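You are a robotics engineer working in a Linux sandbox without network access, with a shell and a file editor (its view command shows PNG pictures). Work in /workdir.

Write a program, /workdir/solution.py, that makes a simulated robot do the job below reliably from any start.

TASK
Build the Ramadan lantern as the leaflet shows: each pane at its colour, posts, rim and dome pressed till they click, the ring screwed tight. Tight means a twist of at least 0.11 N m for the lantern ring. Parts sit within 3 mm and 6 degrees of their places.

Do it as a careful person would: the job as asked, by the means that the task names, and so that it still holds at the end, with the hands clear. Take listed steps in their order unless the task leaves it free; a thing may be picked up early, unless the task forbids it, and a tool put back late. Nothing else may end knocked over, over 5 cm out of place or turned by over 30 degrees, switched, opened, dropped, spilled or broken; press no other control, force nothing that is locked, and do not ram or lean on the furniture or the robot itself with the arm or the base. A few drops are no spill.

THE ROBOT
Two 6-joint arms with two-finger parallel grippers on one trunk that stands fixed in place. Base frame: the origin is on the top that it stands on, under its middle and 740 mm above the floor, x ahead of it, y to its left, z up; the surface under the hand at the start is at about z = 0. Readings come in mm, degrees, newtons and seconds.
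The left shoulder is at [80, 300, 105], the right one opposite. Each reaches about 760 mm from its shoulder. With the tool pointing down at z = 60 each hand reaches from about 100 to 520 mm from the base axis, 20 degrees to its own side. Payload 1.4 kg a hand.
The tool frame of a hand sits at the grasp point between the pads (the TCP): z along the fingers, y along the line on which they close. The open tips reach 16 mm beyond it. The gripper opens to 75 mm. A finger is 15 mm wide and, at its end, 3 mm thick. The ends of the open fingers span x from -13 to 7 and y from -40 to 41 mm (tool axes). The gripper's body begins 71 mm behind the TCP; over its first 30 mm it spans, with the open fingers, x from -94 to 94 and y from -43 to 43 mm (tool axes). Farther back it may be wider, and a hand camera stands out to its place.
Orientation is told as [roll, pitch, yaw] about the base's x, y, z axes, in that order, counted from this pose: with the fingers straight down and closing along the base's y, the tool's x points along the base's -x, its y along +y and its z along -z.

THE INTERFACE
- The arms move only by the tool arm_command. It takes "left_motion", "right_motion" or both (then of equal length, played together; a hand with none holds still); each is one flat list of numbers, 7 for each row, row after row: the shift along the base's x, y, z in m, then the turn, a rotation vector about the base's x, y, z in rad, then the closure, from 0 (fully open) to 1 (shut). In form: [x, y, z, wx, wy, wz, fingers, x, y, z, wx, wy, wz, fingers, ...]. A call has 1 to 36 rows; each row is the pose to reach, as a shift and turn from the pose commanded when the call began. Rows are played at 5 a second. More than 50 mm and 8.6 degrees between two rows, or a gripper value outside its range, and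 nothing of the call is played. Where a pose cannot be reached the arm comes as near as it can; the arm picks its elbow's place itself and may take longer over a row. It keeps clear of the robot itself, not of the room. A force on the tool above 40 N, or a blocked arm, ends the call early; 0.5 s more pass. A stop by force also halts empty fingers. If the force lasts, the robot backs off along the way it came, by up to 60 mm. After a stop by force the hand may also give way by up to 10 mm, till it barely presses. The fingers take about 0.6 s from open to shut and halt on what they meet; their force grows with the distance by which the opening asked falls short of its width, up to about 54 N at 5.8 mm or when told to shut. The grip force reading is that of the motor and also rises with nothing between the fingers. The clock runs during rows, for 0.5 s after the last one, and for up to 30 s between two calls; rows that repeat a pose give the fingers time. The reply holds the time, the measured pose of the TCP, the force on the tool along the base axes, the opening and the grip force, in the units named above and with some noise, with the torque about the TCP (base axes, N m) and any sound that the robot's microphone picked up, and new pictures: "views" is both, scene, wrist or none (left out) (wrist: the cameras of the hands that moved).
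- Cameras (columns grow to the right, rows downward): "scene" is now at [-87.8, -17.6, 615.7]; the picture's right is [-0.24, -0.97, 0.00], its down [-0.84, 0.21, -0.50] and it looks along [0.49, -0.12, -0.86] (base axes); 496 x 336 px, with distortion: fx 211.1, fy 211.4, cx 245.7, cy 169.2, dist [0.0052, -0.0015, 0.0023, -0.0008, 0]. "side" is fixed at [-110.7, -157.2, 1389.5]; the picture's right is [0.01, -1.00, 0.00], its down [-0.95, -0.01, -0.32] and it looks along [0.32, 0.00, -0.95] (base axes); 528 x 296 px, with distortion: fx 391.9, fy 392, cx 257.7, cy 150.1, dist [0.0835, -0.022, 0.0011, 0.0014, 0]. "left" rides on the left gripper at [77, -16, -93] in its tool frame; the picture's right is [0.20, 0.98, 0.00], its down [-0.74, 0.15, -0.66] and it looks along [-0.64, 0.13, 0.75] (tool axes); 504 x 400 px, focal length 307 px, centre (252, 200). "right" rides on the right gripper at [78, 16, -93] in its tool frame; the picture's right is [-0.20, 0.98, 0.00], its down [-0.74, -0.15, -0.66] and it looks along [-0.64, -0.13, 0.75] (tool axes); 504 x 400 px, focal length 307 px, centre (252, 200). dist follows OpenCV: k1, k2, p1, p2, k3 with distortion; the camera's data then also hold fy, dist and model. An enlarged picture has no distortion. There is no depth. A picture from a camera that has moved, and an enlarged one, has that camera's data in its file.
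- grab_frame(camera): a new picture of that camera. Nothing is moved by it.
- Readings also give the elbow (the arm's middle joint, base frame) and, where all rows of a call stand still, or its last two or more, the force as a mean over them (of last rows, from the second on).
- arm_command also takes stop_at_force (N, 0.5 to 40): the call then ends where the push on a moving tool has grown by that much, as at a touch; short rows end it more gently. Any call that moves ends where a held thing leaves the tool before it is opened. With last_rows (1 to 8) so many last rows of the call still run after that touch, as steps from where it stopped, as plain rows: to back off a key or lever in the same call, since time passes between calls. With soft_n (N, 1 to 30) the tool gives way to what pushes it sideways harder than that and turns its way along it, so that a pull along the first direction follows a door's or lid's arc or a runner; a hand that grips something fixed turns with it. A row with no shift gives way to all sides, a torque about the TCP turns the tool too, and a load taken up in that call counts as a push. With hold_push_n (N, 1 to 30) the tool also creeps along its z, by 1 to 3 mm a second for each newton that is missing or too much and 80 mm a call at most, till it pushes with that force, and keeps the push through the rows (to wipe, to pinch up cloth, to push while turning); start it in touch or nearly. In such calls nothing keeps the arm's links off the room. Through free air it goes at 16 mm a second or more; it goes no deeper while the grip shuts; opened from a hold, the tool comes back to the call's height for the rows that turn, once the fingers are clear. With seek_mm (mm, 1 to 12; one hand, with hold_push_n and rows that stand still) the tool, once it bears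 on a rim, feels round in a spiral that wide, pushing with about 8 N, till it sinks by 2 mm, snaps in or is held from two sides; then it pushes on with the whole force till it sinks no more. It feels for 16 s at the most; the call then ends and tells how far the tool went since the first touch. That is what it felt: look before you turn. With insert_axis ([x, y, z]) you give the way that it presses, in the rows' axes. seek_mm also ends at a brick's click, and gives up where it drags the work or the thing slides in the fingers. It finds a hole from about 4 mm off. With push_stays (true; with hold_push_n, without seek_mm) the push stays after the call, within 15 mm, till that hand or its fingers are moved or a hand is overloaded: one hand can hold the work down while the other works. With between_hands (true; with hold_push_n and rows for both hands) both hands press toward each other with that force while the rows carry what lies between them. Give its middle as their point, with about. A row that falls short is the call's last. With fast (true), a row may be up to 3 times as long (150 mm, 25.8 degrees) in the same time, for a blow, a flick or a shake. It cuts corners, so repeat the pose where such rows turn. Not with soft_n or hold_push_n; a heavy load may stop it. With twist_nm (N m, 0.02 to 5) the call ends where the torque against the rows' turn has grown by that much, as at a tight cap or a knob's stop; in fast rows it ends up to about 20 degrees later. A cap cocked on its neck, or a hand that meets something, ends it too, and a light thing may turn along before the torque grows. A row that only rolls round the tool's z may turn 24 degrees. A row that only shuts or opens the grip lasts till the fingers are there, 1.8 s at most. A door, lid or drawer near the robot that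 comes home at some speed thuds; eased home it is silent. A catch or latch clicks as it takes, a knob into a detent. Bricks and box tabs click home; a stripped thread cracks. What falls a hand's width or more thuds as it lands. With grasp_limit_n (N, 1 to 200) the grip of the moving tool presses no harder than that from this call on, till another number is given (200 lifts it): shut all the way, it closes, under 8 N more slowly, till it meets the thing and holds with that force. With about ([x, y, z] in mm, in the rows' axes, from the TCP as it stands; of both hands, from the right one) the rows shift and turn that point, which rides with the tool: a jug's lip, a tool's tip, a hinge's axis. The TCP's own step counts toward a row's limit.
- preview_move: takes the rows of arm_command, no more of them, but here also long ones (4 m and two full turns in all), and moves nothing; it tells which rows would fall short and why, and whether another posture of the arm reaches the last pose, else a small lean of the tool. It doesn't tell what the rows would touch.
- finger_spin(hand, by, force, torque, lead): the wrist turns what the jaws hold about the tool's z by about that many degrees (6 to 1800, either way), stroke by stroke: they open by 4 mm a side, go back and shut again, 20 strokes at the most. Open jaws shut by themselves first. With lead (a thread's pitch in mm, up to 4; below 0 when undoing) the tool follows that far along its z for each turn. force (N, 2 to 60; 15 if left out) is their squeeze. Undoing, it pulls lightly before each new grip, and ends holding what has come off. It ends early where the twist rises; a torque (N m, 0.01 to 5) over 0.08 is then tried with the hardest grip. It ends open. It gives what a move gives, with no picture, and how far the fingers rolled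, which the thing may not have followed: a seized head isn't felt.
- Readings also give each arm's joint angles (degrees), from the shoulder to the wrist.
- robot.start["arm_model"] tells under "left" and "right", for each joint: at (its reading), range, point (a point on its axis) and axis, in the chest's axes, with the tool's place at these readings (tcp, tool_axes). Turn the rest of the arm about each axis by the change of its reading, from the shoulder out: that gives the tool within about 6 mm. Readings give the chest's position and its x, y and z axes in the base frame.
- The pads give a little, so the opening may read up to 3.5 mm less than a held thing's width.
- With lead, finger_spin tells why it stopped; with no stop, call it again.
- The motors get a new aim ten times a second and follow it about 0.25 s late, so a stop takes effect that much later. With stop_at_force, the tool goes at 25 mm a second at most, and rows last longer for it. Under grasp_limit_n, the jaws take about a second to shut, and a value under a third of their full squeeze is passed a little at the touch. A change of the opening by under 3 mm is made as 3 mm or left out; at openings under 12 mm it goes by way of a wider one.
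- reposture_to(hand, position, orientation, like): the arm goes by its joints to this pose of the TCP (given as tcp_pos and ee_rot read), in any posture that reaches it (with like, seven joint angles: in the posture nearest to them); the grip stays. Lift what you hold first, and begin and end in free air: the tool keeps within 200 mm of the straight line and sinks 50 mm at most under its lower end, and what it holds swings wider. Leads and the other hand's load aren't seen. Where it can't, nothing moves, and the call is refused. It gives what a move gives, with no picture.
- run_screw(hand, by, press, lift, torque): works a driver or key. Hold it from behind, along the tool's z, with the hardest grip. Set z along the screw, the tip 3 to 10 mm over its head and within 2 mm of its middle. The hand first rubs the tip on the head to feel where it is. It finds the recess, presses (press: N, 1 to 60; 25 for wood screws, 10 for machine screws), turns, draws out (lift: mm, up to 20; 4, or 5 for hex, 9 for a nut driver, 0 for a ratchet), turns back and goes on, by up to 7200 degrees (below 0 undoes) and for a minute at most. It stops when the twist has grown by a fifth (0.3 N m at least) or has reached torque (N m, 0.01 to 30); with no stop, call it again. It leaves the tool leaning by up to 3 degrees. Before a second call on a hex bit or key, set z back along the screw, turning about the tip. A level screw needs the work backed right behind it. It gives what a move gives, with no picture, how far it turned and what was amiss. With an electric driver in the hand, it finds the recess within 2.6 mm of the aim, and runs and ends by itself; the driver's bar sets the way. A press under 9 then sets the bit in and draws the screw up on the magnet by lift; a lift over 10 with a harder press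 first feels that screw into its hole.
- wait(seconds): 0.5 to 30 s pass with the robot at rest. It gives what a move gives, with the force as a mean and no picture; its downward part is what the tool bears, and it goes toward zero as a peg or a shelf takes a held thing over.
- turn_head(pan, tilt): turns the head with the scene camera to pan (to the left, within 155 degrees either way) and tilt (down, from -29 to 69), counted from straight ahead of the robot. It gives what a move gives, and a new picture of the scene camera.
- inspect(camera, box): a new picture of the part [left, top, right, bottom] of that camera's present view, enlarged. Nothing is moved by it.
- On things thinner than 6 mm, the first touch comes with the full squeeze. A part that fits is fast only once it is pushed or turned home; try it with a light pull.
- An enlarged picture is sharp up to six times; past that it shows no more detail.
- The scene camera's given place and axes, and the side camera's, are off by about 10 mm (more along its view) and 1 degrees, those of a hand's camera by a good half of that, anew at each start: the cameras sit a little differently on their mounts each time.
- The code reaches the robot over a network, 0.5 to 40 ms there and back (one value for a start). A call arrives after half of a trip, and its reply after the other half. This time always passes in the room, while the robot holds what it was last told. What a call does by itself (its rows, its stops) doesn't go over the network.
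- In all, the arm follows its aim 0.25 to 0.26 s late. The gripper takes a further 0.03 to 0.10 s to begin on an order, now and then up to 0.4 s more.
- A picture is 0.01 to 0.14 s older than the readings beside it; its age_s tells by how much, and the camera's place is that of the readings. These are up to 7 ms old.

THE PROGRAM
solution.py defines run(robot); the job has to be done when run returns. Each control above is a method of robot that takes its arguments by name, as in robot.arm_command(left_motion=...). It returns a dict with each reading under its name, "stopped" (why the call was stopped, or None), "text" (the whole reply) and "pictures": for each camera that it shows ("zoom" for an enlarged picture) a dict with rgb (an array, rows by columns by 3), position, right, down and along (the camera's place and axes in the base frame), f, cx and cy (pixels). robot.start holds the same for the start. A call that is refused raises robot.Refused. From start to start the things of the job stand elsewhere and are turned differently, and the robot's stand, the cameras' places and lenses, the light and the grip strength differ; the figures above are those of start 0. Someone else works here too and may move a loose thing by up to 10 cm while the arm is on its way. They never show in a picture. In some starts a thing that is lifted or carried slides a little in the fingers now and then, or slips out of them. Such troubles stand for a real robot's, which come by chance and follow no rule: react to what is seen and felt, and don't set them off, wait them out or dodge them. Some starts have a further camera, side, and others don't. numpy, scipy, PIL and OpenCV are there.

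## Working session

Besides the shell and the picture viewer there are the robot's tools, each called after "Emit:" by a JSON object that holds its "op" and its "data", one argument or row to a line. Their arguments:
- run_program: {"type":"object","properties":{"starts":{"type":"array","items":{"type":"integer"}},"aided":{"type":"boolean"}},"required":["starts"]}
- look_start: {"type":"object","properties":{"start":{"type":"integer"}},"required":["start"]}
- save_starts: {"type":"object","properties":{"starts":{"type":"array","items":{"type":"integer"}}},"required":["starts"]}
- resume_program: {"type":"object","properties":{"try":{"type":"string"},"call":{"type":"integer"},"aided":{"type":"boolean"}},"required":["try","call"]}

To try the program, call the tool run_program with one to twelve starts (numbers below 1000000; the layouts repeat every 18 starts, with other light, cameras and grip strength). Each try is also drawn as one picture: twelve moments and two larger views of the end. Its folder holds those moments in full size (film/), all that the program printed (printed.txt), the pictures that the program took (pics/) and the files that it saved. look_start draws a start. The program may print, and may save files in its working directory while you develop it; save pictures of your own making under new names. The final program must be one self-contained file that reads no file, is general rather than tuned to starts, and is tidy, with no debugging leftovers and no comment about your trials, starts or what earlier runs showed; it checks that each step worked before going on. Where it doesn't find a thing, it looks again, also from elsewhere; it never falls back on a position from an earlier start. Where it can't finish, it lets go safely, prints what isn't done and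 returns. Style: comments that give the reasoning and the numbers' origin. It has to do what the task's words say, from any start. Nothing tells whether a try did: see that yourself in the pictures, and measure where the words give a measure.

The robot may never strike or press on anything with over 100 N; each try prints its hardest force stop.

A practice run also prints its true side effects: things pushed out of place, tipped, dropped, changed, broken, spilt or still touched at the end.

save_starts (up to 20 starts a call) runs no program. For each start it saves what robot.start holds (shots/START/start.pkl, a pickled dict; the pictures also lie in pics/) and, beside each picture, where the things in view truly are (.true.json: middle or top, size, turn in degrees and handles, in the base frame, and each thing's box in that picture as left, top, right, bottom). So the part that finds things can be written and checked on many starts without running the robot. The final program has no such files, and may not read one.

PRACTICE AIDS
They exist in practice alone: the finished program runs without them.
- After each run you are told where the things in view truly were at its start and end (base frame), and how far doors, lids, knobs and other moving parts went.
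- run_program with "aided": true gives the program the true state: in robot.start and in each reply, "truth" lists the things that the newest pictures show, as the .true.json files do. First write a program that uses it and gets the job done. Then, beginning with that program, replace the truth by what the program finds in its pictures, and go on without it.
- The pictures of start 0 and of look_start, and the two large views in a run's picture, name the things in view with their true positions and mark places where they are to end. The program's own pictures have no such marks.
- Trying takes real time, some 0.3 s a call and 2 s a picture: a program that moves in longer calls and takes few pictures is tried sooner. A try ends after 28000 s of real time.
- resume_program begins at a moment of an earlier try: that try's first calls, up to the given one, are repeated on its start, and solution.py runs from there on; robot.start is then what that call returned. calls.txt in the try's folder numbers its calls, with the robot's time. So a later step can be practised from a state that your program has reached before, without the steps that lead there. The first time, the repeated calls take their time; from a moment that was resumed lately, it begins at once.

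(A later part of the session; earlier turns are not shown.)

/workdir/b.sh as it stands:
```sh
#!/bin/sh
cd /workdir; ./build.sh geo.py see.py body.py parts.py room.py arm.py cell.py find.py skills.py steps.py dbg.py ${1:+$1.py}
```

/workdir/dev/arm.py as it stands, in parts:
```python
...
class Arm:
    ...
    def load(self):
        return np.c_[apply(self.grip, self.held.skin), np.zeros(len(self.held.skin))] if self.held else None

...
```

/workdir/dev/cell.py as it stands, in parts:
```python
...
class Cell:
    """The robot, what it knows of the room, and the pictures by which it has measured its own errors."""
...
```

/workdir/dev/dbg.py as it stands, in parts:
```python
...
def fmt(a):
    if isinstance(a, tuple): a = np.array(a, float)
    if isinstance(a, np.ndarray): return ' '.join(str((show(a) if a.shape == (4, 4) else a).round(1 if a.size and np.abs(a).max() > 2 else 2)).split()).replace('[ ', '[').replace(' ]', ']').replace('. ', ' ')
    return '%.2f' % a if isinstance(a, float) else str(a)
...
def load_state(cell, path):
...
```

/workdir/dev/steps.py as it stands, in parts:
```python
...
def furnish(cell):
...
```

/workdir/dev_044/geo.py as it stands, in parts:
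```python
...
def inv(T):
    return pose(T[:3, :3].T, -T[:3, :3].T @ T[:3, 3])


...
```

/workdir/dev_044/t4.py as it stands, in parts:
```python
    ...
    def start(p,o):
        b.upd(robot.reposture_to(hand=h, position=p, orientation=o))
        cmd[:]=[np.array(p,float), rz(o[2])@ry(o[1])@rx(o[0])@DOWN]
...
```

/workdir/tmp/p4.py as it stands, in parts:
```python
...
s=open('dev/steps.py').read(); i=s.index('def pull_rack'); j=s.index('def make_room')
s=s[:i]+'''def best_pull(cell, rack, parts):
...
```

View /workdir/runs/050_start1013/film.png

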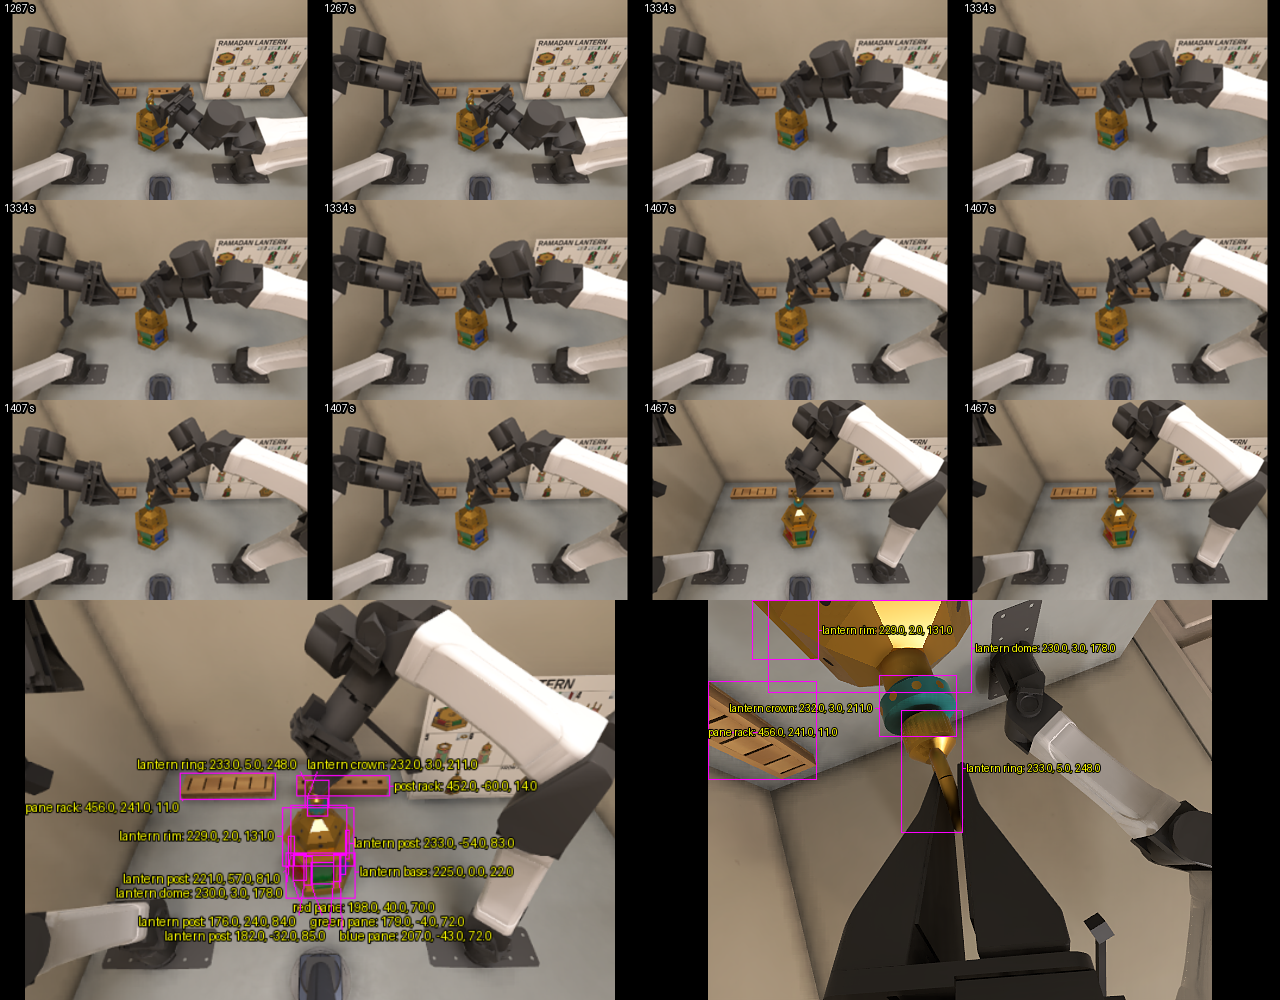

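```bash
cd /workdir; ./b.sh; cat tmp/many.sh; tmp/many.sh "17 4" 3 skip=13 2>&1 | tail -12 | cut -c1-200
```

```text
#!/bin/bash
# many.sh "layouts" seed opts...
export OMP_NUM_THREADS=1 OPENBLAS_NUM_THREADS=1; cp /workdir/solution.py /workdir/tmp/sol_$$.py; export SOL=/workdir/tmp/sol_$$.py
L=$1; S=$2; shift 2
echo $L | tr ' ' '\n' | xargs -P 2 -I{} sh -c "timeout 900 python3 /workdir/dev/sim.py {} $S $* > /workdir/tmp/o_{}_$S.txt 2>&1"
for l in $L; do echo "== $l"; uniq -c /workdir/tmp/o_${l}_$S.txt | tail -n 12 | cut -c5-200; done; rm $SOL
== 17
  1 BUILT
  1 real 190 sim 695 calls 476 arm 71 pics 19
  1 RESULT 17 3 in base: 17 snapped 2 twist 0.23
== 4
  1    SIM 279 HIT left rim -1.9 ball 19 
  1 BUILT
  1 real 190 sim 665 calls 461 arm 70 pics 18
  1 RESULT 4 3 in base: 17 snapped 2 twist 0.24
```

Emit:
{"op": "run_program", "data": {
  "starts": [1012,1016,1027,1028,1030,1031,1032,1033,1034,1035,1036,1037]
}}

```text
start 1012: the program ran to its end; ended at 1584 s after 986 calls; force stops 0; side effects: none; picture: runs/051_start1012/film.png
truly, at the start (base frame, mm): lantern base middle [313.0, -123.0, 19.0], turned 115.0 degrees; lantern candle middle [408.0, 395.0, 29.0], turned -99.0 degrees; red pane middle [474.0, 304.0, 56.0], turned 2.0 degrees; green pane middle [477.0, 224.0, 56.0], turned 2.0 degrees; blue pane middle [480.0, 145.0, 56.0], turned 2.0 degrees; red pane middle [476.0, 264.0, 56.0], turned 2.0 degrees; green pane middle [478.0, 185.0, 56.0], turned 2.0 degrees; blue pane middle [481.0, 105.0, 56.0], turned 2.0 degrees; lantern crown middle [336.0, -607.0, 6.0], turned -35.0 degrees; lantern post middle [453.0, 40.0, 54.0], turned -90.0 degrees; lantern post middle [453.0, 0.0, 54.0], turned -90.0 degrees; lantern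 post middle [453.0, -40.0, 54.0], turned -90.0 degrees; lantern post middle [453.0, -80.0, 54.0], turned -90.0 degrees; lantern post middle [453.0, -120.0, 54.0], turned -90.0 degrees; lantern post middle [453.0, -160.0, 54.0], turned -90.0 degrees; lantern rim middle [219.0, 78.0, 8.0], turned 111.0 degrees
truly, at the end (base frame, mm): lantern base middle [230.0, 22.0, 19.0], turned 119.0 degrees; lantern candle middle [230.0, 22.0, 45.0], turned -166.0 degrees; red pane middle [187.0, -2.0, 67.0], turned -61.0 degrees; green pane middle [229.0, -24.0, 67.0], turned -1.0 degrees; blue pane middle [271.0, -3.0, 67.0], turned -121.0 degrees; red pane middle [272.0, 45.0, 67.0], turned -61.0 degrees; green pane middle [230.0, 70.0, 67.0], turned -1.0 degrees; blue pane middle [188.0, 46.0, 67.0], turned -121.0 degrees; lantern crown middle [229.0, 22.0, 208.0], turned 63.0 degrees; lantern post middle [202.0, 71.0, 79.0], turned -121.0 degrees; lantern post middle [174.0, 22.0, 79.0], turned -150.0 degrees; lantern post middle [258.0, 70.0, 79.0], turned -92.0 degrees; lantern post middle [201.0, -26.0, 79.0], turned -57.0 degrees; lantern post middle [286.0, 21.0, 79.0], turned -31.0 degrees; lantern post middle [257.0, -27.0, 79.0], turned -90.0 degrees; lantern rim middle [230.0, 22.0, 128.0], turned 119.0 degrees
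rim: the right arm fell short: stopped in row 7 (right hand): the held thing left the tool; the commanded pose is now the measured one
dome: the dome is not seen in its place
BUILT
real 4233 sim 1584 calls 986 arm 3492 pics 440

start 1016: the program ran to its end; ended at 1519 s after 947 calls; force stops 0; side effects: none; picture: runs/051_start1016/film.png
truly, at the start (base frame, mm): lantern base middle [333.0, -105.0, 19.0], turned -90.0 degrees; lantern candle middle [404.0, 435.0, 29.0], turned 116.0 degrees; red pane middle [453.0, 343.0, 56.0], turned 0.0 degrees; green pane middle [453.0, 263.0, 56.0], turned 0.0 degrees; blue pane middle [453.0, 183.0, 56.0], turned 0.0 degrees; red pane middle [453.0, 303.0, 56.0], turned 0.0 degrees; green pane middle [453.0, 223.0, 56.0], turned 0.0 degrees; blue pane middle [453.0, 143.0, 56.0], turned 0.0 degrees; lantern crown middle [308.0, -540.0, 6.0], turned -146.0 degrees; lantern post middle [453.0, 90.0, 54.0], turned -90.0 degrees; lantern post middle [453.0, 50.0, 54.0], turned -90.0 degrees; lantern post middle [453.0, 10.0, 54.0], turned -90.0 degrees; lantern post middle [453.0, -30.0, 54.0], turned -90.0 degrees; lantern post middle [453.0, -70.0, 54.0], turned -90.0 degrees; lantern post middle [453.0, -110.0, 54.0], turned -90.0 degrees; lantern rim middle [299.0, 162.0, 8.0], turned -133.0 degrees
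truly, at the end (base frame, mm): lantern base middle [210.0, 13.0, 19.0], turned -63.0 degrees; lantern candle middle [210.0, 13.0, 45.0], turned 52.0 degrees; red pane middle [167.0, -9.0, 67.0], turned -63.0 degrees; green pane middle [207.0, -35.0, 67.0], turned -3.0 degrees; blue pane middle [172.0, 39.0, 67.0], turned -123.0 degrees; red pane middle [253.0, 35.0, 67.0], turned -63.0 degrees; green pane middle [213.0, 62.0, 67.0], turned -3.0 degrees; blue pane middle [250.0, -13.0, 67.0], turned -123.0 degrees; lantern crown middle [210.0, 14.0, 208.0], turned -35.0 degrees; lantern post middle [185.0, 63.0, 79.0], turned -138.0 degrees; lantern post middle [154.0, 16.0, 79.0], turned -153.0 degrees; lantern post middle [240.0, 60.0, 79.0], turned -108.0 degrees; lantern post middle [179.0, -34.0, 79.0], turned -74.0 degrees; lantern post middle [266.0, 10.0, 79.0], turned -49.0 degrees; lantern post middle [235.0, -37.0, 79.0], turned -100.0 degrees; lantern rim middle [210.0, 13.0, 128.0], turned 176.0 degrees
BUILT
real 3833 sim 1519 calls 947 arm 3100 pics 435

start 1027: the program ran to its end; ended at 1525 s after 960 calls; force stops 0; side effects: none; picture: runs/051_start1027/film.png
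truly, at the start (base frame, mm): lantern base middle [302.0, -129.0, 19.0], turned 74.0 degrees; lantern candle middle [433.0, 89.0, 29.0], turned 12.0 degrees; red pane middle [449.0, 343.0, 56.0], turned 2.0 degrees; green pane middle [452.0, 263.0, 56.0], turned 2.0 degrees; blue pane middle [455.0, 183.0, 56.0], turned 2.0 degrees; red pane middle [450.0, 303.0, 56.0], turned 2.0 degrees; green pane middle [453.0, 223.0, 56.0], turned 2.0 degrees; blue pane middle [457.0, 143.0, 56.0], turned 2.0 degrees; lantern crown middle [249.0, -297.0, 6.0], turned 169.0 degrees; lantern post middle [453.0, 40.0, 54.0], turned -90.0 degrees; lantern post middle [453.0, 0.0, 54.0], turned -90.0 degrees; lantern post middle [453.0, -40.0, 54.0], turned -90.0 degrees; lantern post middle [453.0, -80.0, 54.0], turned -90.0 degrees; lantern post middle [453.0, -120.0, 54.0], turned -90.0 degrees; lantern post middle [453.0, -160.0, 54.0], turned -90.0 degrees; lantern rim middle [288.0, 89.0, 8.0], turned -101.0 degrees
truly, at the end (base frame, mm): lantern base middle [214.0, 23.0, 19.0], turned 58.0 degrees; lantern candle middle [214.0, 24.0, 45.0], turned 16.0 degrees; red pane middle [255.0, -2.0, 67.0], turned -122.0 degrees; green pane middle [172.0, 1.0, 67.0], turned -62.0 degrees; blue pane middle [213.0, -25.0, 67.0], turned -2.0 degrees; red pane middle [173.0, 49.0, 67.0], turned -122.0 degrees; green pane middle [257.0, 47.0, 67.0], turned -61.0 degrees; blue pane middle [216.0, 72.0, 67.0], turned -2.0 degrees; lantern crown middle [215.0, 23.0, 208.0], turned -94.0 degrees; lantern post middle [188.0, 73.0, 79.0], turned -122.0 degrees; lantern post middle [158.0, 25.0, 79.0], turned -46.0 degrees; lantern post middle [244.0, 71.0, 79.0], turned -78.0 degrees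; lantern post middle [185.0, -24.0, 79.0], turned -49.0 degrees; lantern post middle [270.0, 22.0, 79.0], turned -20.0 degrees; lantern post middle [241.0, -26.0, 79.0], turned -49.0 degrees; lantern rim middle [214.0, 23.0, 128.0], turned -122.0 degrees
BUILT
real 3676 sim 1525 calls 960 arm 2961 pics 422

start 1028: the program ran to its end; ended at 1481 s after 990 calls; force stops 0; side effects: none; picture: runs/051_start1028/film.png
truly, at the start (base frame, mm): lantern base middle [262.0, -160.0, 19.0], turned 87.0 degrees; lantern candle middle [375.0, 224.0, 29.0], turned 178.0 degrees; red pane middle [477.0, 298.0, 56.0], turned -3.0 degrees; green pane middle [473.0, 218.0, 56.0], turned -3.0 degrees; blue pane middle [469.0, 138.0, 56.0], turned -3.0 degrees; red pane middle [475.0, 258.0, 56.0], turned -3.0 degrees; green pane middle [471.0, 178.0, 56.0], turned -3.0 degrees; blue pane middle [467.0, 98.0, 56.0], turned -3.0 degrees; lantern crown middle [373.0, -533.0, 6.0], turned 126.0 degrees; lantern post middle [453.0, 40.0, 54.0], turned -90.0 degrees; lantern post middle [453.0, 0.0, 54.0], turned -90.0 degrees; lantern post middle [453.0, -40.0, 54.0], turned -90.0 degrees; lantern post middle [453.0, -80.0, 54.0], turned -90.0 degrees; lantern post middle [453.0, -120.0, 54.0], turned -90.0 degrees; lantern post middle [453.0, -160.0, 54.0], turned -90.0 degrees; lantern rim middle [278.0, 38.0, 8.0], turned -92.0 degrees
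truly, at the end (base frame, mm): lantern base middle [189.0, 8.0, 19.0], turned 113.0 degrees; lantern candle middle [189.0, 8.0, 45.0], turned -170.0 degrees; red pane middle [231.0, 26.0, 67.0], turned -67.0 degrees; green pane middle [194.0, 56.0, 67.0], turned -7.0 degrees; blue pane middle [225.0, -20.0, 67.0], turned -127.0 degrees; red pane middle [146.0, -10.0, 67.0], turned -67.0 degrees; green pane middle [183.0, -37.0, 67.0], turned -7.0 degrees; blue pane middle [148.0, 40.0, 67.0], turned -127.0 degrees; lantern crown middle [373.0, -533.0, 6.0], turned 126.0 degrees; lantern post middle [167.0, 60.0, 79.0], turned -128.0 degrees; lantern post middle [133.0, 15.0, 79.0], turned -39.0 degrees; lantern post middle [222.0, 53.0, 79.0], turned -68.0 degrees; lantern post middle [155.0, -36.0, 79.0], turned -38.0 degrees; lantern post middle [244.0, 1.0, 79.0], turned -7.0 degrees; lantern post middle [210.0, -43.0, 79.0], turned -82.0 degrees; lantern rim middle [189.0, 8.0, 128.0], turned -128.0 degrees
dome: the dome is not seen in its place
crown: no hand can take the crown for the lantern
crown: no hand can take the crown for the lantern
crown: no hand can take the crown for the lantern
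crown: no hand can take the crown for the lantern
crown: no hand can take the crown for the lantern
crown: no hand can take the crown for the lantern
crown: no hand can take the crown for the lantern
crown: no hand can take the crown for the lantern
GAVE UP no success with the crown in 8 tries
real 3130 sim 1481 calls 990 arm 2361 pics 465

start 1030: the program ran to its end; ended at 1635 s after 1031 calls; force stops 0; side effects: none; picture: runs/051_start1030/film.png
truly, at the start (base frame, mm): lantern base middle [313.0, -123.0, 19.0], turned 115.0 degrees; lantern candle middle [408.0, 395.0, 29.0], turned -99.0 degrees; red pane middle [474.0, 304.0, 56.0], turned 2.0 degrees; green pane middle [477.0, 224.0, 56.0], turned 2.0 degrees; blue pane middle [480.0, 145.0, 56.0], turned 2.0 degrees; red pane middle [476.0, 264.0, 56.0], turned 2.0 degrees; green pane middle [478.0, 185.0, 56.0], turned 2.0 degrees; blue pane middle [481.0, 105.0, 56.0], turned 2.0 degrees; lantern crown middle [336.0, -607.0, 6.0], turned -35.0 degrees; lantern post middle [453.0, 40.0, 54.0], turned -90.0 degrees; lantern post middle [453.0, 0.0, 54.0], turned -90.0 degrees; lantern post middle [453.0, -40.0, 54.0], turned -90.0 degrees; lantern post middle [453.0, -80.0, 54.0], turned -90.0 degrees; lantern post middle [453.0, -120.0, 54.0], turned -90.0 degrees; lantern post middle [453.0, -160.0, 54.0], turned -90.0 degrees; lantern rim middle [219.0, 78.0, 8.0], turned 111.0 degrees
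truly, at the end (base frame, mm): lantern base middle [225.0, 15.0, 19.0], turned 118.0 degrees; lantern candle middle [224.0, 15.0, 45.0], turned -157.0 degrees; red pane middle [182.0, -8.0, 67.0], turned -62.0 degrees; green pane middle [226.0, 63.0, 67.0], turned -2.0 degrees; blue pane middle [181.0, 42.0, 67.0], turned -122.0 degrees; red pane middle [265.0, 36.0, 67.0], turned -62.0 degrees; green pane middle [223.0, -34.0, 67.0], turned -2.0 degrees; blue pane middle [265.0, -11.0, 67.0], turned -122.0 degrees; lantern crown middle [224.0, 15.0, 208.0], turned 66.0 degrees; lantern post middle [198.0, 64.0, 79.0], turned -149.0 degrees; lantern post middle [169.0, 17.0, 79.0], turned -136.0 degrees; lantern post middle [254.0, 62.0, 79.0], turned -62.0 degrees; lantern post middle [195.0, -33.0, 79.0], turned -64.0 degrees; lantern post middle [280.0, 13.0, 79.0], turned -17.0 degrees; lantern post middle [251.0, -35.0, 79.0], turned -77.0 degrees; lantern rim middle [225.0, 15.0, 128.0], turned 118.0 degrees
rim: the rim is not where it was
BUILT
real 4376 sim 1635 calls 1031 arm 3608 pics 483

start 1031: the program ran to its end; ended at 1584 s after 973 calls; force stops 0; side effects: none; picture: runs/051_start1031/film.png
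truly, at the start (base frame, mm): lantern base middle [271.0, -156.0, 19.0], turned -176.0 degrees; lantern candle middle [120.0, -113.0, 29.0], turned 83.0 degrees; red pane middle [454.0, 340.0, 56.0], turned 1.0 degrees; green pane middle [455.0, 260.0, 56.0], turned 1.0 degrees; blue pane middle [457.0, 180.0, 56.0], turned 1.0 degrees; red pane middle [454.0, 300.0, 56.0], turned 1.0 degrees; green pane middle [456.0, 220.0, 56.0], turned 1.0 degrees; blue pane middle [457.0, 140.0, 56.0], turned 1.0 degrees; lantern crown middle [268.0, -445.0, 6.0], turned -149.0 degrees; lantern post middle [453.0, 40.0, 54.0], turned -90.0 degrees; lantern post middle [453.0, 0.0, 54.0], turned -90.0 degrees; lantern post middle [453.0, -40.0, 54.0], turned -90.0 degrees; lantern post middle [453.0, -80.0, 54.0], turned -90.0 degrees; lantern post middle [453.0, -120.0, 54.0], turned -90.0 degrees; lantern post middle [453.0, -160.0, 54.0], turned -90.0 degrees; lantern rim middle [329.0, 20.0, 8.0], turned -88.0 degrees
truly, at the end (base frame, mm): lantern base middle [218.0, 33.0, 19.0], turned -178.0 degrees; lantern candle middle [218.0, 33.0, 45.0], turned 68.0 degrees; red pane middle [217.0, 84.0, 67.0], turned 2.0 degrees; green pane middle [176.0, 56.0, 67.0], turned -118.0 degrees; blue pane middle [260.0, 58.0, 67.0], turned -58.0 degrees; red pane middle [220.0, -16.0, 67.0], turned 2.0 degrees; green pane middle [261.0, 10.0, 67.0], turned -118.0 degrees; blue pane middle [177.0, 7.0, 67.0], turned -58.0 degrees; lantern crown middle [218.0, 32.0, 208.0], turned -51.0 degrees; lantern post middle [189.0, 80.0, 79.0], turned -119.0 degrees; lantern post middle [162.0, 31.0, 79.0], turned -45.0 degrees; lantern post middle [245.0, 82.0, 79.0], turned -57.0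 degrees; lantern post middle [192.0, -17.0, 79.0], turned -44.0 degrees; lantern post middle [274.0, 34.0, 79.0], turned -28.0 degrees; lantern post middle [248.0, -15.0, 79.0], turned -88.0 degrees; lantern rim middle [218.0, 33.0, 128.0], turned -118.0 degrees
BUILT
real 4081 sim 1584 calls 973 arm 3315 pics 446

start 1032: the program ran to its end; ended at 1728 s after 1055 calls; force stops 0; side effects: none; picture: runs/051_start1032/film.png
truly, at the start (base frame, mm): lantern base middle [268.0, -181.0, 19.0], turned -163.0 degrees; lantern candle middle [365.0, 203.0, 29.0], turned 119.0 degrees; red pane middle [455.0, 297.0, 56.0], turned 3.0 degrees; green pane middle [459.0, 217.0, 56.0], turned 3.0 degrees; blue pane middle [464.0, 137.0, 56.0], turned 3.0 degrees; red pane middle [457.0, 257.0, 56.0], turned 3.0 degrees; green pane middle [462.0, 177.0, 56.0], turned 3.0 degrees; blue pane middle [466.0, 97.0, 56.0], turned 3.0 degrees; lantern crown middle [366.0, -334.0, 6.0], turned 116.0 degrees; lantern post middle [455.0, 40.0, 54.0], turned -89.0 degrees; lantern post middle [456.0, 0.0, 54.0], turned -89.0 degrees; lantern post middle [457.0, -40.0, 54.0], turned -89.0 degrees; lantern post middle [458.0, -80.0, 54.0], turned -89.0 degrees; lantern post middle [459.0, -120.0, 54.0], turned -89.0 degrees; lantern post middle [459.0, -160.0, 54.0], turned -89.0 degrees; lantern rim middle [233.0, 86.0, 8.0], turned -70.0 degrees
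truly, at the end (base frame, mm): lantern base middle [186.0, 5.0, 19.0], turned 170.0 degrees; lantern candle middle [187.0, 5.0, 45.0], turned -157.0 degrees; red pane middle [178.0, -40.0, 67.0], turned -10.0 degrees; green pane middle [224.0, -26.0, 67.0], turned -130.0 degrees; blue pane middle [232.0, 21.0, 67.0], turned -70.0 degrees; red pane middle [195.0, 53.0, 67.0], turned -10.0 degrees; green pane middle [149.0, 36.0, 67.0], turned -131.0 degrees; blue pane middle [140.0, -12.0, 67.0], turned -70.0 degrees; lantern crown middle [186.0, 5.0, 208.0], turned 167.0 degrees; lantern post middle [167.0, 57.0, 79.0], turned -131.0 degrees; lantern post middle [131.0, 14.0, 79.0], turned -40.0 degrees; lantern post middle [222.0, 48.0, 79.0], turned -74.0 degrees; lantern post middle [150.0, -38.0, 79.0], turned -72.0 degrees; lantern post middle [241.0, -5.0, 79.0], turned -55.0 degrees; lantern post middle [205.0, -48.0, 79.0], turned -85.0 degrees; lantern rim middle [186.0, 5.0, 128.0], turned -130.0 degrees
post: the post finds no way into its place
BUILT
real 4410 sim 1728 calls 1055 arm 3624 pics 470

start 1033: the program ran to its end; ended at 1682 s after 1052 calls; force stops 0; side effects: none; picture: runs/051_start1033/film.png
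truly, at the start (base frame, mm): lantern base middle [240.0, -121.0, 19.0], turned -20.0 degrees; lantern candle middle [514.0, 118.0, 29.0], turned -102.0 degrees; red pane middle [448.0, 348.0, 56.0], turned 0.0 degrees; green pane middle [448.0, 268.0, 56.0], turned 0.0 degrees; blue pane middle [448.0, 188.0, 56.0], turned 0.0 degrees; red pane middle [448.0, 308.0, 56.0], turned 0.0 degrees; green pane middle [448.0, 228.0, 56.0], turned 0.0 degrees; blue pane middle [448.0, 148.0, 56.0], turned 0.0 degrees; lantern crown middle [359.0, -493.0, 6.0], turned 47.0 degrees; lantern post middle [453.0, 40.0, 54.0], turned -90.0 degrees; lantern post middle [453.0, 0.0, 54.0], turned -90.0 degrees; lantern post middle [453.0, -40.0, 54.0], turned -90.0 degrees; lantern post middle [453.0, -80.0, 54.0], turned -90.0 degrees; lantern post middle [453.0, -120.0, 54.0], turned -90.0 degrees; lantern post middle [453.0, -160.0, 54.0], turned -90.0 degrees; lantern rim middle [326.0, 75.0, 8.0], turned -81.0 degrees
truly, at the end (base frame, mm): lantern base middle [191.0, -13.0, 19.0], turned -9.0 degrees; lantern candle middle [191.0, -13.0, 45.0], turned -146.0 degrees; red pane middle [184.0, -61.0, 67.0], turned -9.0 degrees; green pane middle [229.0, -44.0, 67.0], turned -129.0 degrees; blue pane middle [149.0, -30.0, 67.0], turned -69.0 degrees; red pane middle [199.0, 35.0, 67.0], turned -9.0 degrees; green pane middle [155.0, 15.0, 67.0], turned -129.0 degrees; blue pane middle [237.0, 4.0, 67.0], turned -69.0 degrees; lantern crown middle [192.0, -13.0, 208.0], turned 133.0 degrees; lantern post middle [171.0, 39.0, 79.0], turned -115.0 degrees; lantern post middle [136.0, -5.0, 79.0], turned -24.0 degrees; lantern post middle [226.0, 30.0, 79.0], turned -79.0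 degrees; lantern post middle [156.0, -57.0, 79.0], turned 12.0 degrees; lantern post middle [247.0, -22.0, 79.0], turned -23.0 degrees; lantern post middle [211.0, -65.0, 79.0], turned -96.0 degrees; lantern rim middle [191.0, -13.0, 128.0], turned -129.0 degrees
BUILT
real 4433 sim 1682 calls 1052 arm 3617 pics 490

start 1034: the program ran to its end; ended at 1561 s after 964 calls; force stops 0; side effects: none; picture: runs/051_start1034/film.png
truly, at the start (base frame, mm): lantern base middle [333.0, -105.0, 19.0], turned -90.0 degrees; lantern candle middle [404.0, 435.0, 29.0], turned 116.0 degrees; red pane middle [453.0, 343.0, 56.0], turned 0.0 degrees; green pane middle [453.0, 263.0, 56.0], turned 0.0 degrees; blue pane middle [453.0, 183.0, 56.0], turned 0.0 degrees; red pane middle [453.0, 303.0, 56.0], turned 0.0 degrees; green pane middle [453.0, 223.0, 56.0], turned 0.0 degrees; blue pane middle [453.0, 143.0, 56.0], turned 0.0 degrees; lantern crown middle [308.0, -540.0, 6.0], turned -146.0 degrees; lantern post middle [453.0, 90.0, 54.0], turned -90.0 degrees; lantern post middle [453.0, 50.0, 54.0], turned -90.0 degrees; lantern post middle [453.0, 10.0, 54.0], turned -90.0 degrees; lantern post middle [453.0, -30.0, 54.0], turned -90.0 degrees; lantern post middle [453.0, -70.0, 54.0], turned -90.0 degrees; lantern post middle [453.0, -110.0, 54.0], turned -90.0 degrees; lantern rim middle [299.0, 162.0, 8.0], turned -133.0 degrees
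truly, at the end (base frame, mm): lantern base middle [209.0, 15.0, 19.0], turned -63.0 degrees; lantern candle middle [209.0, 16.0, 45.0], turned 54.0 degrees; red pane middle [166.0, -7.0, 67.0], turned -63.0 degrees; green pane middle [211.0, 61.0, 67.0], turned -3.0 degrees; blue pane middle [171.0, 40.0, 67.0], turned -123.0 degrees; red pane middle [250.0, 36.0, 67.0], turned -63.0 degrees; green pane middle [206.0, -34.0, 67.0], turned -3.0 degrees; blue pane middle [247.0, -10.0, 67.0], turned -123.0 degrees; lantern crown middle [210.0, 15.0, 208.0], turned -38.0 degrees; lantern post middle [183.0, 65.0, 79.0], turned -139.0 degrees; lantern post middle [153.0, 18.0, 79.0], turned -151.0 degrees; lantern post middle [239.0, 62.0, 79.0], turned -89.0 degrees; lantern post middle [179.0, -32.0, 79.0], turned -73.0 degrees; lantern post middle [265.0, 12.0, 79.0], turned -33.0 degrees; lantern post middle [234.0, -35.0, 79.0], turned -107.0 degrees; lantern rim middle [209.0, 15.0, 128.0], turned 177.0 degrees
BUILT
real 4172 sim 1561 calls 964 arm 3432 pics 438

start 1035: the program ran to its end; ended at 1728 s after 1063 calls; force stops 0; side effects: none; picture: runs/051_start1035/film.png
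truly, at the start (base frame, mm): lantern base middle [333.0, -150.0, 19.0], turned -89.0 degrees; lantern candle middle [452.0, 387.0, 29.0], turned 102.0 degrees; red pane middle [448.0, 324.0, 56.0], turned 6.0 degrees; green pane middle [456.0, 244.0, 56.0], turned 6.0 degrees; blue pane middle [464.0, 164.0, 56.0], turned 6.0 degrees; red pane middle [452.0, 284.0, 56.0], turned 6.0 degrees; green pane middle [460.0, 204.0, 56.0], turned 6.0 degrees; blue pane middle [467.0, 125.0, 56.0], turned 6.0 degrees; lantern crown middle [361.0, -423.0, 6.0], turned 61.0 degrees; lantern post middle [453.0, 40.0, 54.0], turned -90.0 degrees; lantern post middle [453.0, 0.0, 54.0], turned -90.0 degrees; lantern post middle [453.0, -40.0, 54.0], turned -90.0 degrees; lantern post middle [453.0, -80.0, 54.0], turned -90.0 degrees; lantern post middle [453.0, -120.0, 54.0], turned -90.0 degrees; lantern post middle [453.0, -160.0, 54.0], turned -90.0 degrees; lantern rim middle [288.0, 43.0, 8.0], turned -90.0 degrees
truly, at the end (base frame, mm): lantern base middle [227.0, 35.0, 19.0], turned -117.0 degrees; lantern candle middle [226.0, 35.0, 45.0], turned 41.0 degrees; red pane middle [183.0, 57.0, 67.0], turned -117.0 degrees; green pane middle [265.0, 60.0, 67.0], turned -57.0 degrees; blue pane middle [224.0, 83.0, 67.0], turned 3.0 degrees; red pane middle [270.0, 13.0, 67.0], turned -117.0 degrees; green pane middle [188.0, 10.0, 67.0], turned -57.0 degrees; blue pane middle [229.0, -14.0, 67.0], turned 3.0 degrees; lantern crown middle [227.0, 35.0, 208.0], turned 112.0 degrees; lantern post middle [196.0, 82.0, 79.0], turned -102.0 degrees; lantern post middle [171.0, 32.0, 79.0], turned -29.0 degrees; lantern post middle [252.0, 85.0, 79.0], turned -67.0 degrees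; lantern post middle [201.0, -15.0, 79.0], turned -55.0 degrees; lantern post middle [282.0, 38.0, 79.0], turned 2.0 degrees; lantern post middle [257.0, -12.0, 79.0], turned -86.0 degrees; lantern rim middle [227.0, 35.0, 128.0], turned -56.0 degrees
BUILT
real 4621 sim 1728 calls 1063 arm 3708 pics 544

start 1036: the program ran to its end; ended at 1617 s after 1025 calls; force stops 0; side effects: none; picture: runs/051_start1036/film.png
truly, at the start (base frame, mm): lantern base middle [247.0, -101.0, 19.0], turned 174.0 degrees; lantern candle middle [515.0, 198.0, 29.0], turned 5.0 degrees; red pane middle [434.0, 369.0, 56.0], turned 5.0 degrees; green pane middle [442.0, 290.0, 56.0], turned 5.0 degrees; blue pane middle [450.0, 210.0, 56.0], turned 5.0 degrees; red pane middle [438.0, 330.0, 56.0], turned 5.0 degrees; green pane middle [446.0, 250.0, 56.0], turned 5.0 degrees; blue pane middle [453.0, 170.0, 56.0], turned 5.0 degrees; lantern crown middle [324.0, -412.0, 6.0], turned -75.0 degrees; lantern post middle [451.0, 91.0, 54.0], turned -91.0 degrees; lantern post middle [450.0, 51.0, 54.0], turned -91.0 degrees; lantern post middle [449.0, 11.0, 54.0], turned -91.0 degrees; lantern post middle [448.0, -29.0, 54.0], turned -91.0 degrees; lantern post middle [447.0, -69.0, 54.0], turned -91.0 degrees; lantern post middle [446.0, -109.0, 54.0], turned -91.0 degrees; lantern rim middle [279.0, 132.0, 8.0], turned 151.0 degrees
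truly, at the end (base frame, mm): lantern base middle [200.0, -7.0, 19.0], turned 173.0 degrees; lantern candle middle [200.0, -7.0, 45.0], turned 110.0 degrees; red pane middle [195.0, -55.0, 67.0], turned -7.0 degrees; green pane middle [239.0, -36.0, 67.0], turned -127.0 degrees; blue pane middle [247.0, 13.0, 67.0], turned -67.0 degrees; red pane middle [207.0, 44.0, 67.0], turned -7.0 degrees; green pane middle [161.0, 22.0, 67.0], turned -127.0 degrees; blue pane middle [156.0, -26.0, 67.0], turned -67.0 degrees; lantern crown middle [200.0, -8.0, 208.0], turned -13.0 degrees; lantern post middle [178.0, 44.0, 79.0], turned -141.0 degrees; lantern post middle [234.0, 38.0, 79.0], turned -86.0 degrees; lantern post middle [145.0, 0.0, 79.0], turned -171.0 degrees; lantern post middle [256.0, -14.0, 79.0], turned -33.0 degrees; lantern post middle [167.0, -52.0, 79.0], turned -81.0 degrees; lantern post middle [222.0, -59.0, 79.0], turned -111.0 degrees; lantern rim middle [200.0, -7.0, 128.0], turned 113.0 degrees
post: the fingers missed the post
post: the fingers missed the post
crown: the crown is not where it was
BUILT
real 4109 sim 1618 calls 1025 arm 3352 pics 440

start 1037: the program ran to its end; ended at 1208 s after 813 calls; force stops 0; side effects: none; picture: runs/051_start1037/film.png
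truly, at the start (base frame, mm): lantern base middle [290.0, -122.0, 19.0], turned -9.0 degrees; lantern candle middle [357.0, 276.0, 29.0], turned -131.0 degrees; red pane middle [449.0, 298.0, 56.0], turned 2.0 degrees; green pane middle [451.0, 218.0, 56.0], turned 2.0 degrees; blue pane middle [453.0, 138.0, 56.0], turned 2.0 degrees; red pane middle [450.0, 258.0, 56.0], turned 2.0 degrees; green pane middle [452.0, 178.0, 56.0], turned 2.0 degrees; blue pane middle [455.0, 98.0, 56.0], turned 2.0 degrees; lantern crown middle [332.0, -314.0, 6.0], turned 132.0 degrees; lantern post middle [453.0, 40.0, 54.0], turned -90.0 degrees; lantern post middle [453.0, 0.0, 54.0], turned -90.0 degrees; lantern post middle [453.0, -40.0, 54.0], turned -90.0 degrees; lantern post middle [453.0, -80.0, 54.0], turned -90.0 degrees; lantern post middle [453.0, -120.0, 54.0], turned -90.0 degrees; lantern post middle [453.0, -160.0, 54.0], turned -90.0 degrees; lantern rim middle [266.0, 87.0, 8.0], turned -120.0 degrees
truly, at the end (base frame, mm): lantern base middle [230.0, 20.0, 19.0], turned 2.0 degrees; lantern candle middle [230.0, 20.0, 45.0], turned 34.0 degrees; red pane middle [231.0, -26.0, 67.0], turned 2.0 degrees; green pane middle [270.0, -2.0, 67.0], turned -118.0 degrees; blue pane middle [272.0, 46.0, 67.0], turned -59.0 degrees; red pane middle [229.0, 71.0, 67.0], turned 2.0 degrees; green pane middle [188.0, 44.0, 67.0], turned -118.0 degrees; blue pane middle [189.0, -5.0, 67.0], turned -58.0 degrees; lantern crown middle [230.0, 21.0, 208.0], turned -158.0 degrees; lantern post middle [201.0, 68.0, 79.0], turned -134.0 degrees; lantern post middle [257.0, 69.0, 79.0], turned -103.0 degrees; lantern post middle [174.0, 19.0, 79.0], turned -134.0 degrees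; lantern post middle [286.0, 22.0, 79.0], turned -29.0 degrees; lantern post middle [204.0, -29.0, 79.0], turned -49.0 degrees; lantern post middle [260.0, -28.0, 79.0], turned -59.0 degrees; lantern rim middle [230.0, 20.0, 128.0], turned -118.0 degrees
ring: the ring cannot be brought to its place as it is held
ring: the ring cannot be brought to its place as it is held
ring: the ring cannot be brought to its place as it is held
ring: the ring cannot be brought to its place as it is held
ring: the ring cannot be brought to its place as it is held
ring: the ring cannot be brought to its place as it is held
ring: the ring cannot be brought to its place as it is held
ring: the ring cannot be brought to its place as it is held
GAVE UP no success with the ring in 8 tries
real 2694 sim 1208 calls 813 arm 1997 pics 396
```

```bash
cd /workdir; grep -H "pop\|leant\|out of reach\|CRASH\|thud\|blocked\|crack" runs/051*/log.txt | cut -c10-190; for f in runs/051*/log.txt; do echo "$f $(grep -c stroke $f) $(grep 'final\|creep' $f | tail -1) $(grep -c 'on stud' $f) $(grep pulled $f | tail -1 | cut -c6-90)"; done | cut -c10-; grep -v "#[0-9]*@" runs/051_start1028/log.txt | sed -n '/set_part crown 0/,$p' | cut -c1-170 | head -30; echo;  grep -v "#[0-9]*@" runs/051_start1037/log.txt | sed -n '/set_part ring 0/,$p' | cut -c1-170 | head -24
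```

```text
start1012/log.txt 25 c981 final 87.70 0.31 36.50  1 pulled -2.04 [0.9 1.6 6.8 -0.9 0.3 -43.4] [1.5 1.1 -4.1] 
start1016/log.txt 24 c943 final 143.04 0.19 36.50  1 pulled -0.60 [0 0.1 7.2 0.2 -0.4 -46.] [0.2 0.5 -3.6] 
start1027/log.txt 25 c955 final 99.79 0.50 36.50  1 pulled -1.28 [-0.3 0.1 6.4 -0 -0.1 -45.3] [2.6 3.7 -4.1] 
start1028/log.txt 0  0 
start1030/log.txt 25 c1026 final 154.86 0.21 36.60  1 pulled -2.48 [0 -0.5 7.3 -0.9 -0.7 -44.1] [0 0.6 -4.] 
start1031/log.txt 25 c968 final 251.48 0.14 36.60  1 pulled -2.10 [0.3 0.5 6.9 -0.4 -0.4 -46.9] [2.1 2.8 -3.6] 
start1032/log.txt 25 c1050 final 223.47 0.24 36.50  1 pulled -0.99 [0.6 -0.4 6.7 -0.3 -0.7 -44.6] [2.7 1.4 -4.4] 
start1033/log.txt 25 c1047 final 89.70 0.21 36.40  1 pulled -1.34 [-0 0.2 6.8 -0.3 -0.5 -44.9] [-0.7 -1.7 -3.3] 
start1034/log.txt 25 c959 final 197.32 0.16 36.70  1 pulled -0.85 [1 0.2 6.7 -0.5 0.7 -46.] [3.7 1.9 -3.6] 
start1035/log.txt 25 c1058 final 268.77 0.26 36.70  1 pulled -0.54 [-0.9 -0.1 7.3 -1.2 -1.3 -45.1] [1.5 -0.6 -5.] 
start1036/log.txt 24 c1021 final 201.90 0.14 36.40  1 pulled -2.29 [0.5 -0.3 7.2 -0 -0.4 -46.] [-0.5 -3.6 -4.2] 
start1037/log.txt 0  0 
c758 ===== set_part crown 0 1099.70 
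c761 route 22.00 100 5 3 
c765 ===== shift ring 0 1110.50 
c765 route 22.00 100 1 3 
c767 route 22.00 100 3 3 
c771 ===== shift ring 0 1122.20 
c771 route 22.00 100 1 3 
c773 route 22.00 100 5 3 
c777 ===== shift ring 0 1133.00 
c777 route 22.00 100 1 3 
c779 route 22.00 100 6 3 
c783 ===== shift ring 0 1144.00 
c783 route 22.00 100 1 3 
c785 TROUBLE crown no hand can take the crown for the lantern fetch:2208 < set_crown:2323 < set_part:2570 < guarded:2691 
c785 ===== set_part crown 1 1147.70 
c785 route 22.00 100 5 3 
c794 ===== shift ring 0 1156.90 
c794 route 22.00 100 1 3 
c796 route 22.00 100 5 3 
c800 ===== shift ring 0 1167.80 
c800 route 22.00 100 1 3 
c802 route 22.00 100 5 3 
c806 ===== shift ring 0 1178.80 
c806 route 22.00 100 1 3 
c808 route 22.00 100 6 3 
c812 ===== shift ring 0 1189.70 
c812 route 22.00 100 1 3 
c814 TROUBLE crown no hand can take the crown for the lantern fetch:2208 < set_crown:2323 < set_part:2570 < guarded:2691 
c814 ===== set_part crown 2 1193.40 
c814 route 22.00 100 5 3 

c788 ===== set_part ring 0 1162.80 
c790 route 22.00 100 1 3 
c792 grasp ring right [-0 -12.5 8.5 -90 90 0.] [-51.2 -5.2 135.1 52.4 10.4 -78.] 
c797 at grasp [-1.37 -0.14 -0.05 -0.06 -0.37 0.21] 
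c798 closed 21.00 58.70 
c799 lifted 21.00 
c799 TROUBLE ring the ring cannot be brought to its place as it is held easiest:1703 < fetch:2204 < set_ring:2341 < set_part:2570 < guarded:2691 
c799 ===== set_part ring 1 1183.80 
c800 TROUBLE ring the ring cannot be brought to its place as it is held easiest:1703 < fetch:2204 < set_ring:2341 < set_part:2570 < guarded:2691 
c800 ===== set_part ring 2 1183.80 
c801 TROUBLE ring the ring cannot be brought to its place as it is held easiest:1703 < fetch:2204 < set_ring:2341 < set_part:2570 < guarded:2691 
c801 ===== set_part ring 3 1183.80 
c802 TROUBLE ring the ring cannot be brought to its place as it is held easiest:1703 < fetch:2204 < set_ring:2341 < set_part:2570 < guarded:2691 
c802 ===== set_part ring 4 1183.80 
c803 TROUBLE ring the ring cannot be brought to its place as it is held easiest:1703 < fetch:2204 < set_ring:2341 < set_part:2570 < guarded:2691 
c803 ===== set_part ring 5 1183.80 
c804 TROUBLE ring the ring cannot be brought to its place as it is held easiest:1703 < fetch:2204 < set_ring:2341 < set_part:2570 < guarded:2691 
c804 ===== set_part ring 6 1183.80 
c805 TROUBLE ring the ring cannot be brought to its place as it is held easiest:1703 < fetch:2204 < set_ring:2341 < set_part:2570 < guarded:2691 
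c805 ===== set_part ring 7 1183.80 
c806 TROUBLE ring the ring cannot be brought to its place as it is held easiest:1703 < fetch:2204 < set_ring:2341 < set_part:2570 < guarded:2691 
c806 GAVE UP no success with the ring in 8 tries 
```

View /workdir/runs/051_start1028/film.png

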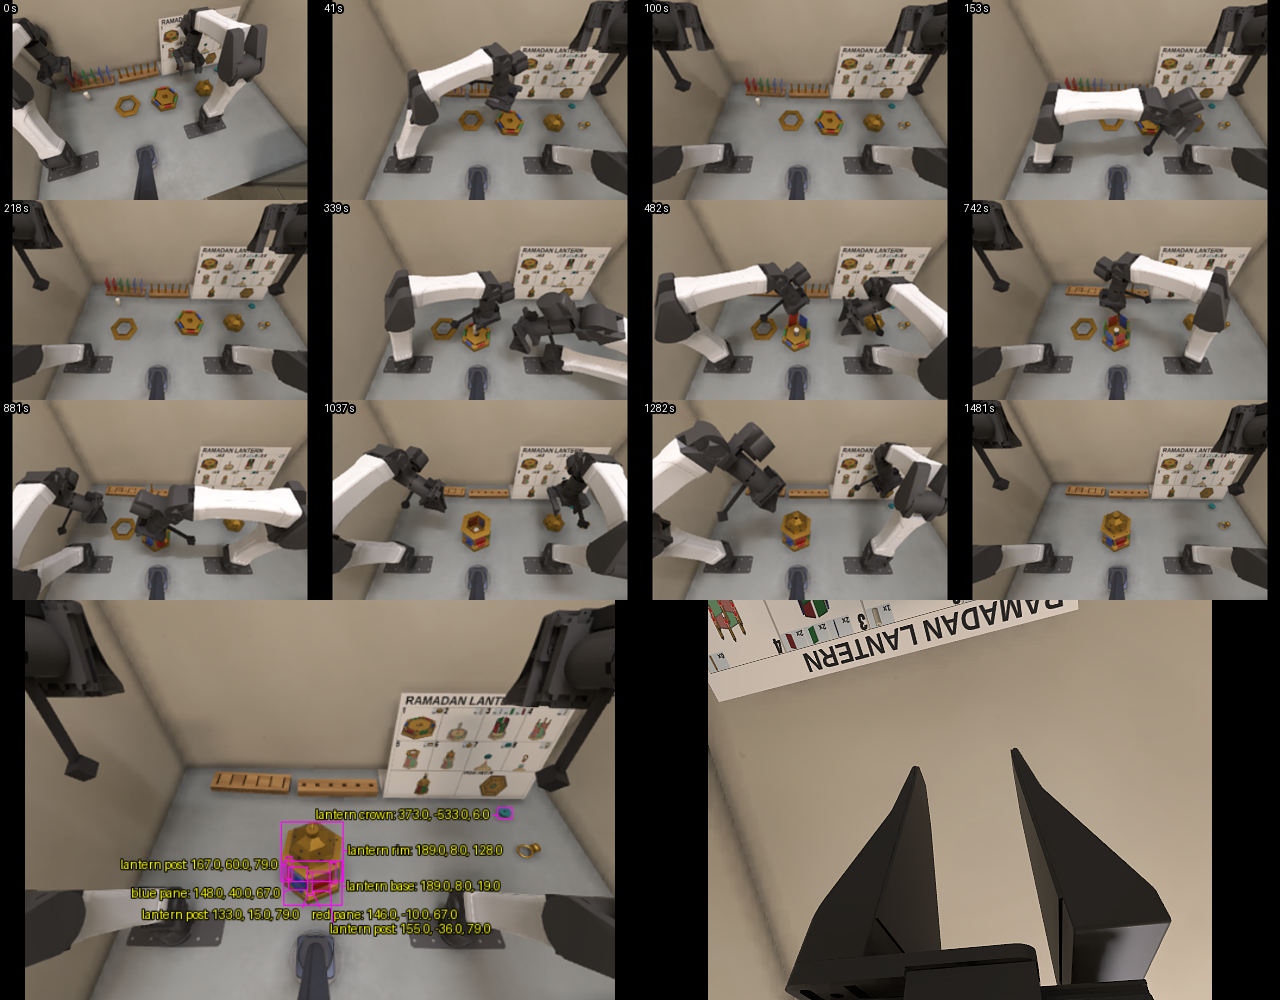

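```bash
cd /workdir; cat tmp/g2.py | head -30; cat > tmp/x.py <<'E'
exec(open('tmp/g2.py').read())
import glob
for run,name in (('051_start1028','crown'),('051_start1037','ring')):
    cell=Cell(type('R',(),{'start':pickle.load(open('shots/0/start.pkl','rb'))})); furnish(cell)
    f=sorted(glob.glob('runs/%s/s*_%s.pkl'%(run,name))); load_state(cell,f[0 if name=='crown' else 1])
    print(run,f[0],'base',fmt(cell.base.T))
    for w in cell.walls+[cell.leaflet]+cell.racks+cell.parts[-2:]: print('  ',w.name,fmt(w.T),w.slack)
    for a in cell.arms.values(): print('  ',a.hand,fmt(a.joints),fmt(a.errors[:6]),a.slack,len(a.balked), a.grip is not None and fmt(inv(a.grip)))
E
python3 tmp/x.py 2>&1 | tail -30; sed -n '/^def grab/,/^def pass_on/p' dev/skills.py
```

```text
import sys; sys.argv=sys.argv[:1]
exec(open('/workdir/tmp/g1.py').read().split("if __name__")[0])
def states(run): return sorted(glob.glob(f'/workdir/{run}/s0*.pkl')+glob.glob(f'/workdir/{run}/s1*.pkl')) or sorted(glob.glob(f'/workdir/runs/{run}/s[01]*.pkl'))
def whyl(arm,q,opening=None,ignore=()):
    out={}
    for t in arm.cell.obstacles():
        if t not in ignore: out[t.name]=min(out.get(t.name,99),clearance(arm,q,opening,[o for o in arm.cell.obstacles() if o is not t],alone=True)[0])
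    out['self/floor']=clearance(arm,q,opening,arm.cell.obstacles(),alone=True)[0]
    out['other']=arms_apart(arm,q)[0]
    return [(k,round(float(v),1)) for k,v in sorted(out.items(),key=lambda kv:kv[1])[:3]]
def layout(c):
    for t in c.things+c.walls:
        if t.T is not None and t.holder is None and t.name!='mast': print(' ',t.name,show(t.T).round(0)[[0,1,5]],end=';')
    print()
Traceback (most recent call last):
  File "/workdir/tmp/x.py", line 6, in <module>
    print(run,f[0],'base',fmt(cell.base.T))
                          ^^^
NameError: name 'fmt' is not defined. Did you mean: 'fit'?
def grab(cell, part, holds, goals, hover, arms=None):
    """Take and lift a part so that it can be set down at one of the goals. Returns the arm, or None if no grasp will do."""
    if cell.hand_with(part):
        return cell.hand_with(part)
    arms, whole = arms or cell.arms.values(), part.holder or part
    choice = choose_grasp(arms, part, holds, goals, hover)
    if whole is part or whole.slack:
        if not look_over(choice.arm or cell.nearest_arm(part), whole):
            raise Trouble('the %s is not where it was' % whole.name)
        choice = choose_grasp(arms, part, holds, goals, hover)
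    if choice.arm:
        part.T = choice.pose
        take(choice.arm, part, choice.hold, choice.tool)
        choice.arm.line(shifted(z=30) @ choice.arm.T)
        note('lifted', choice.arm.width)
    return choice.arm


def pass_on(giver, goals, hover):
```

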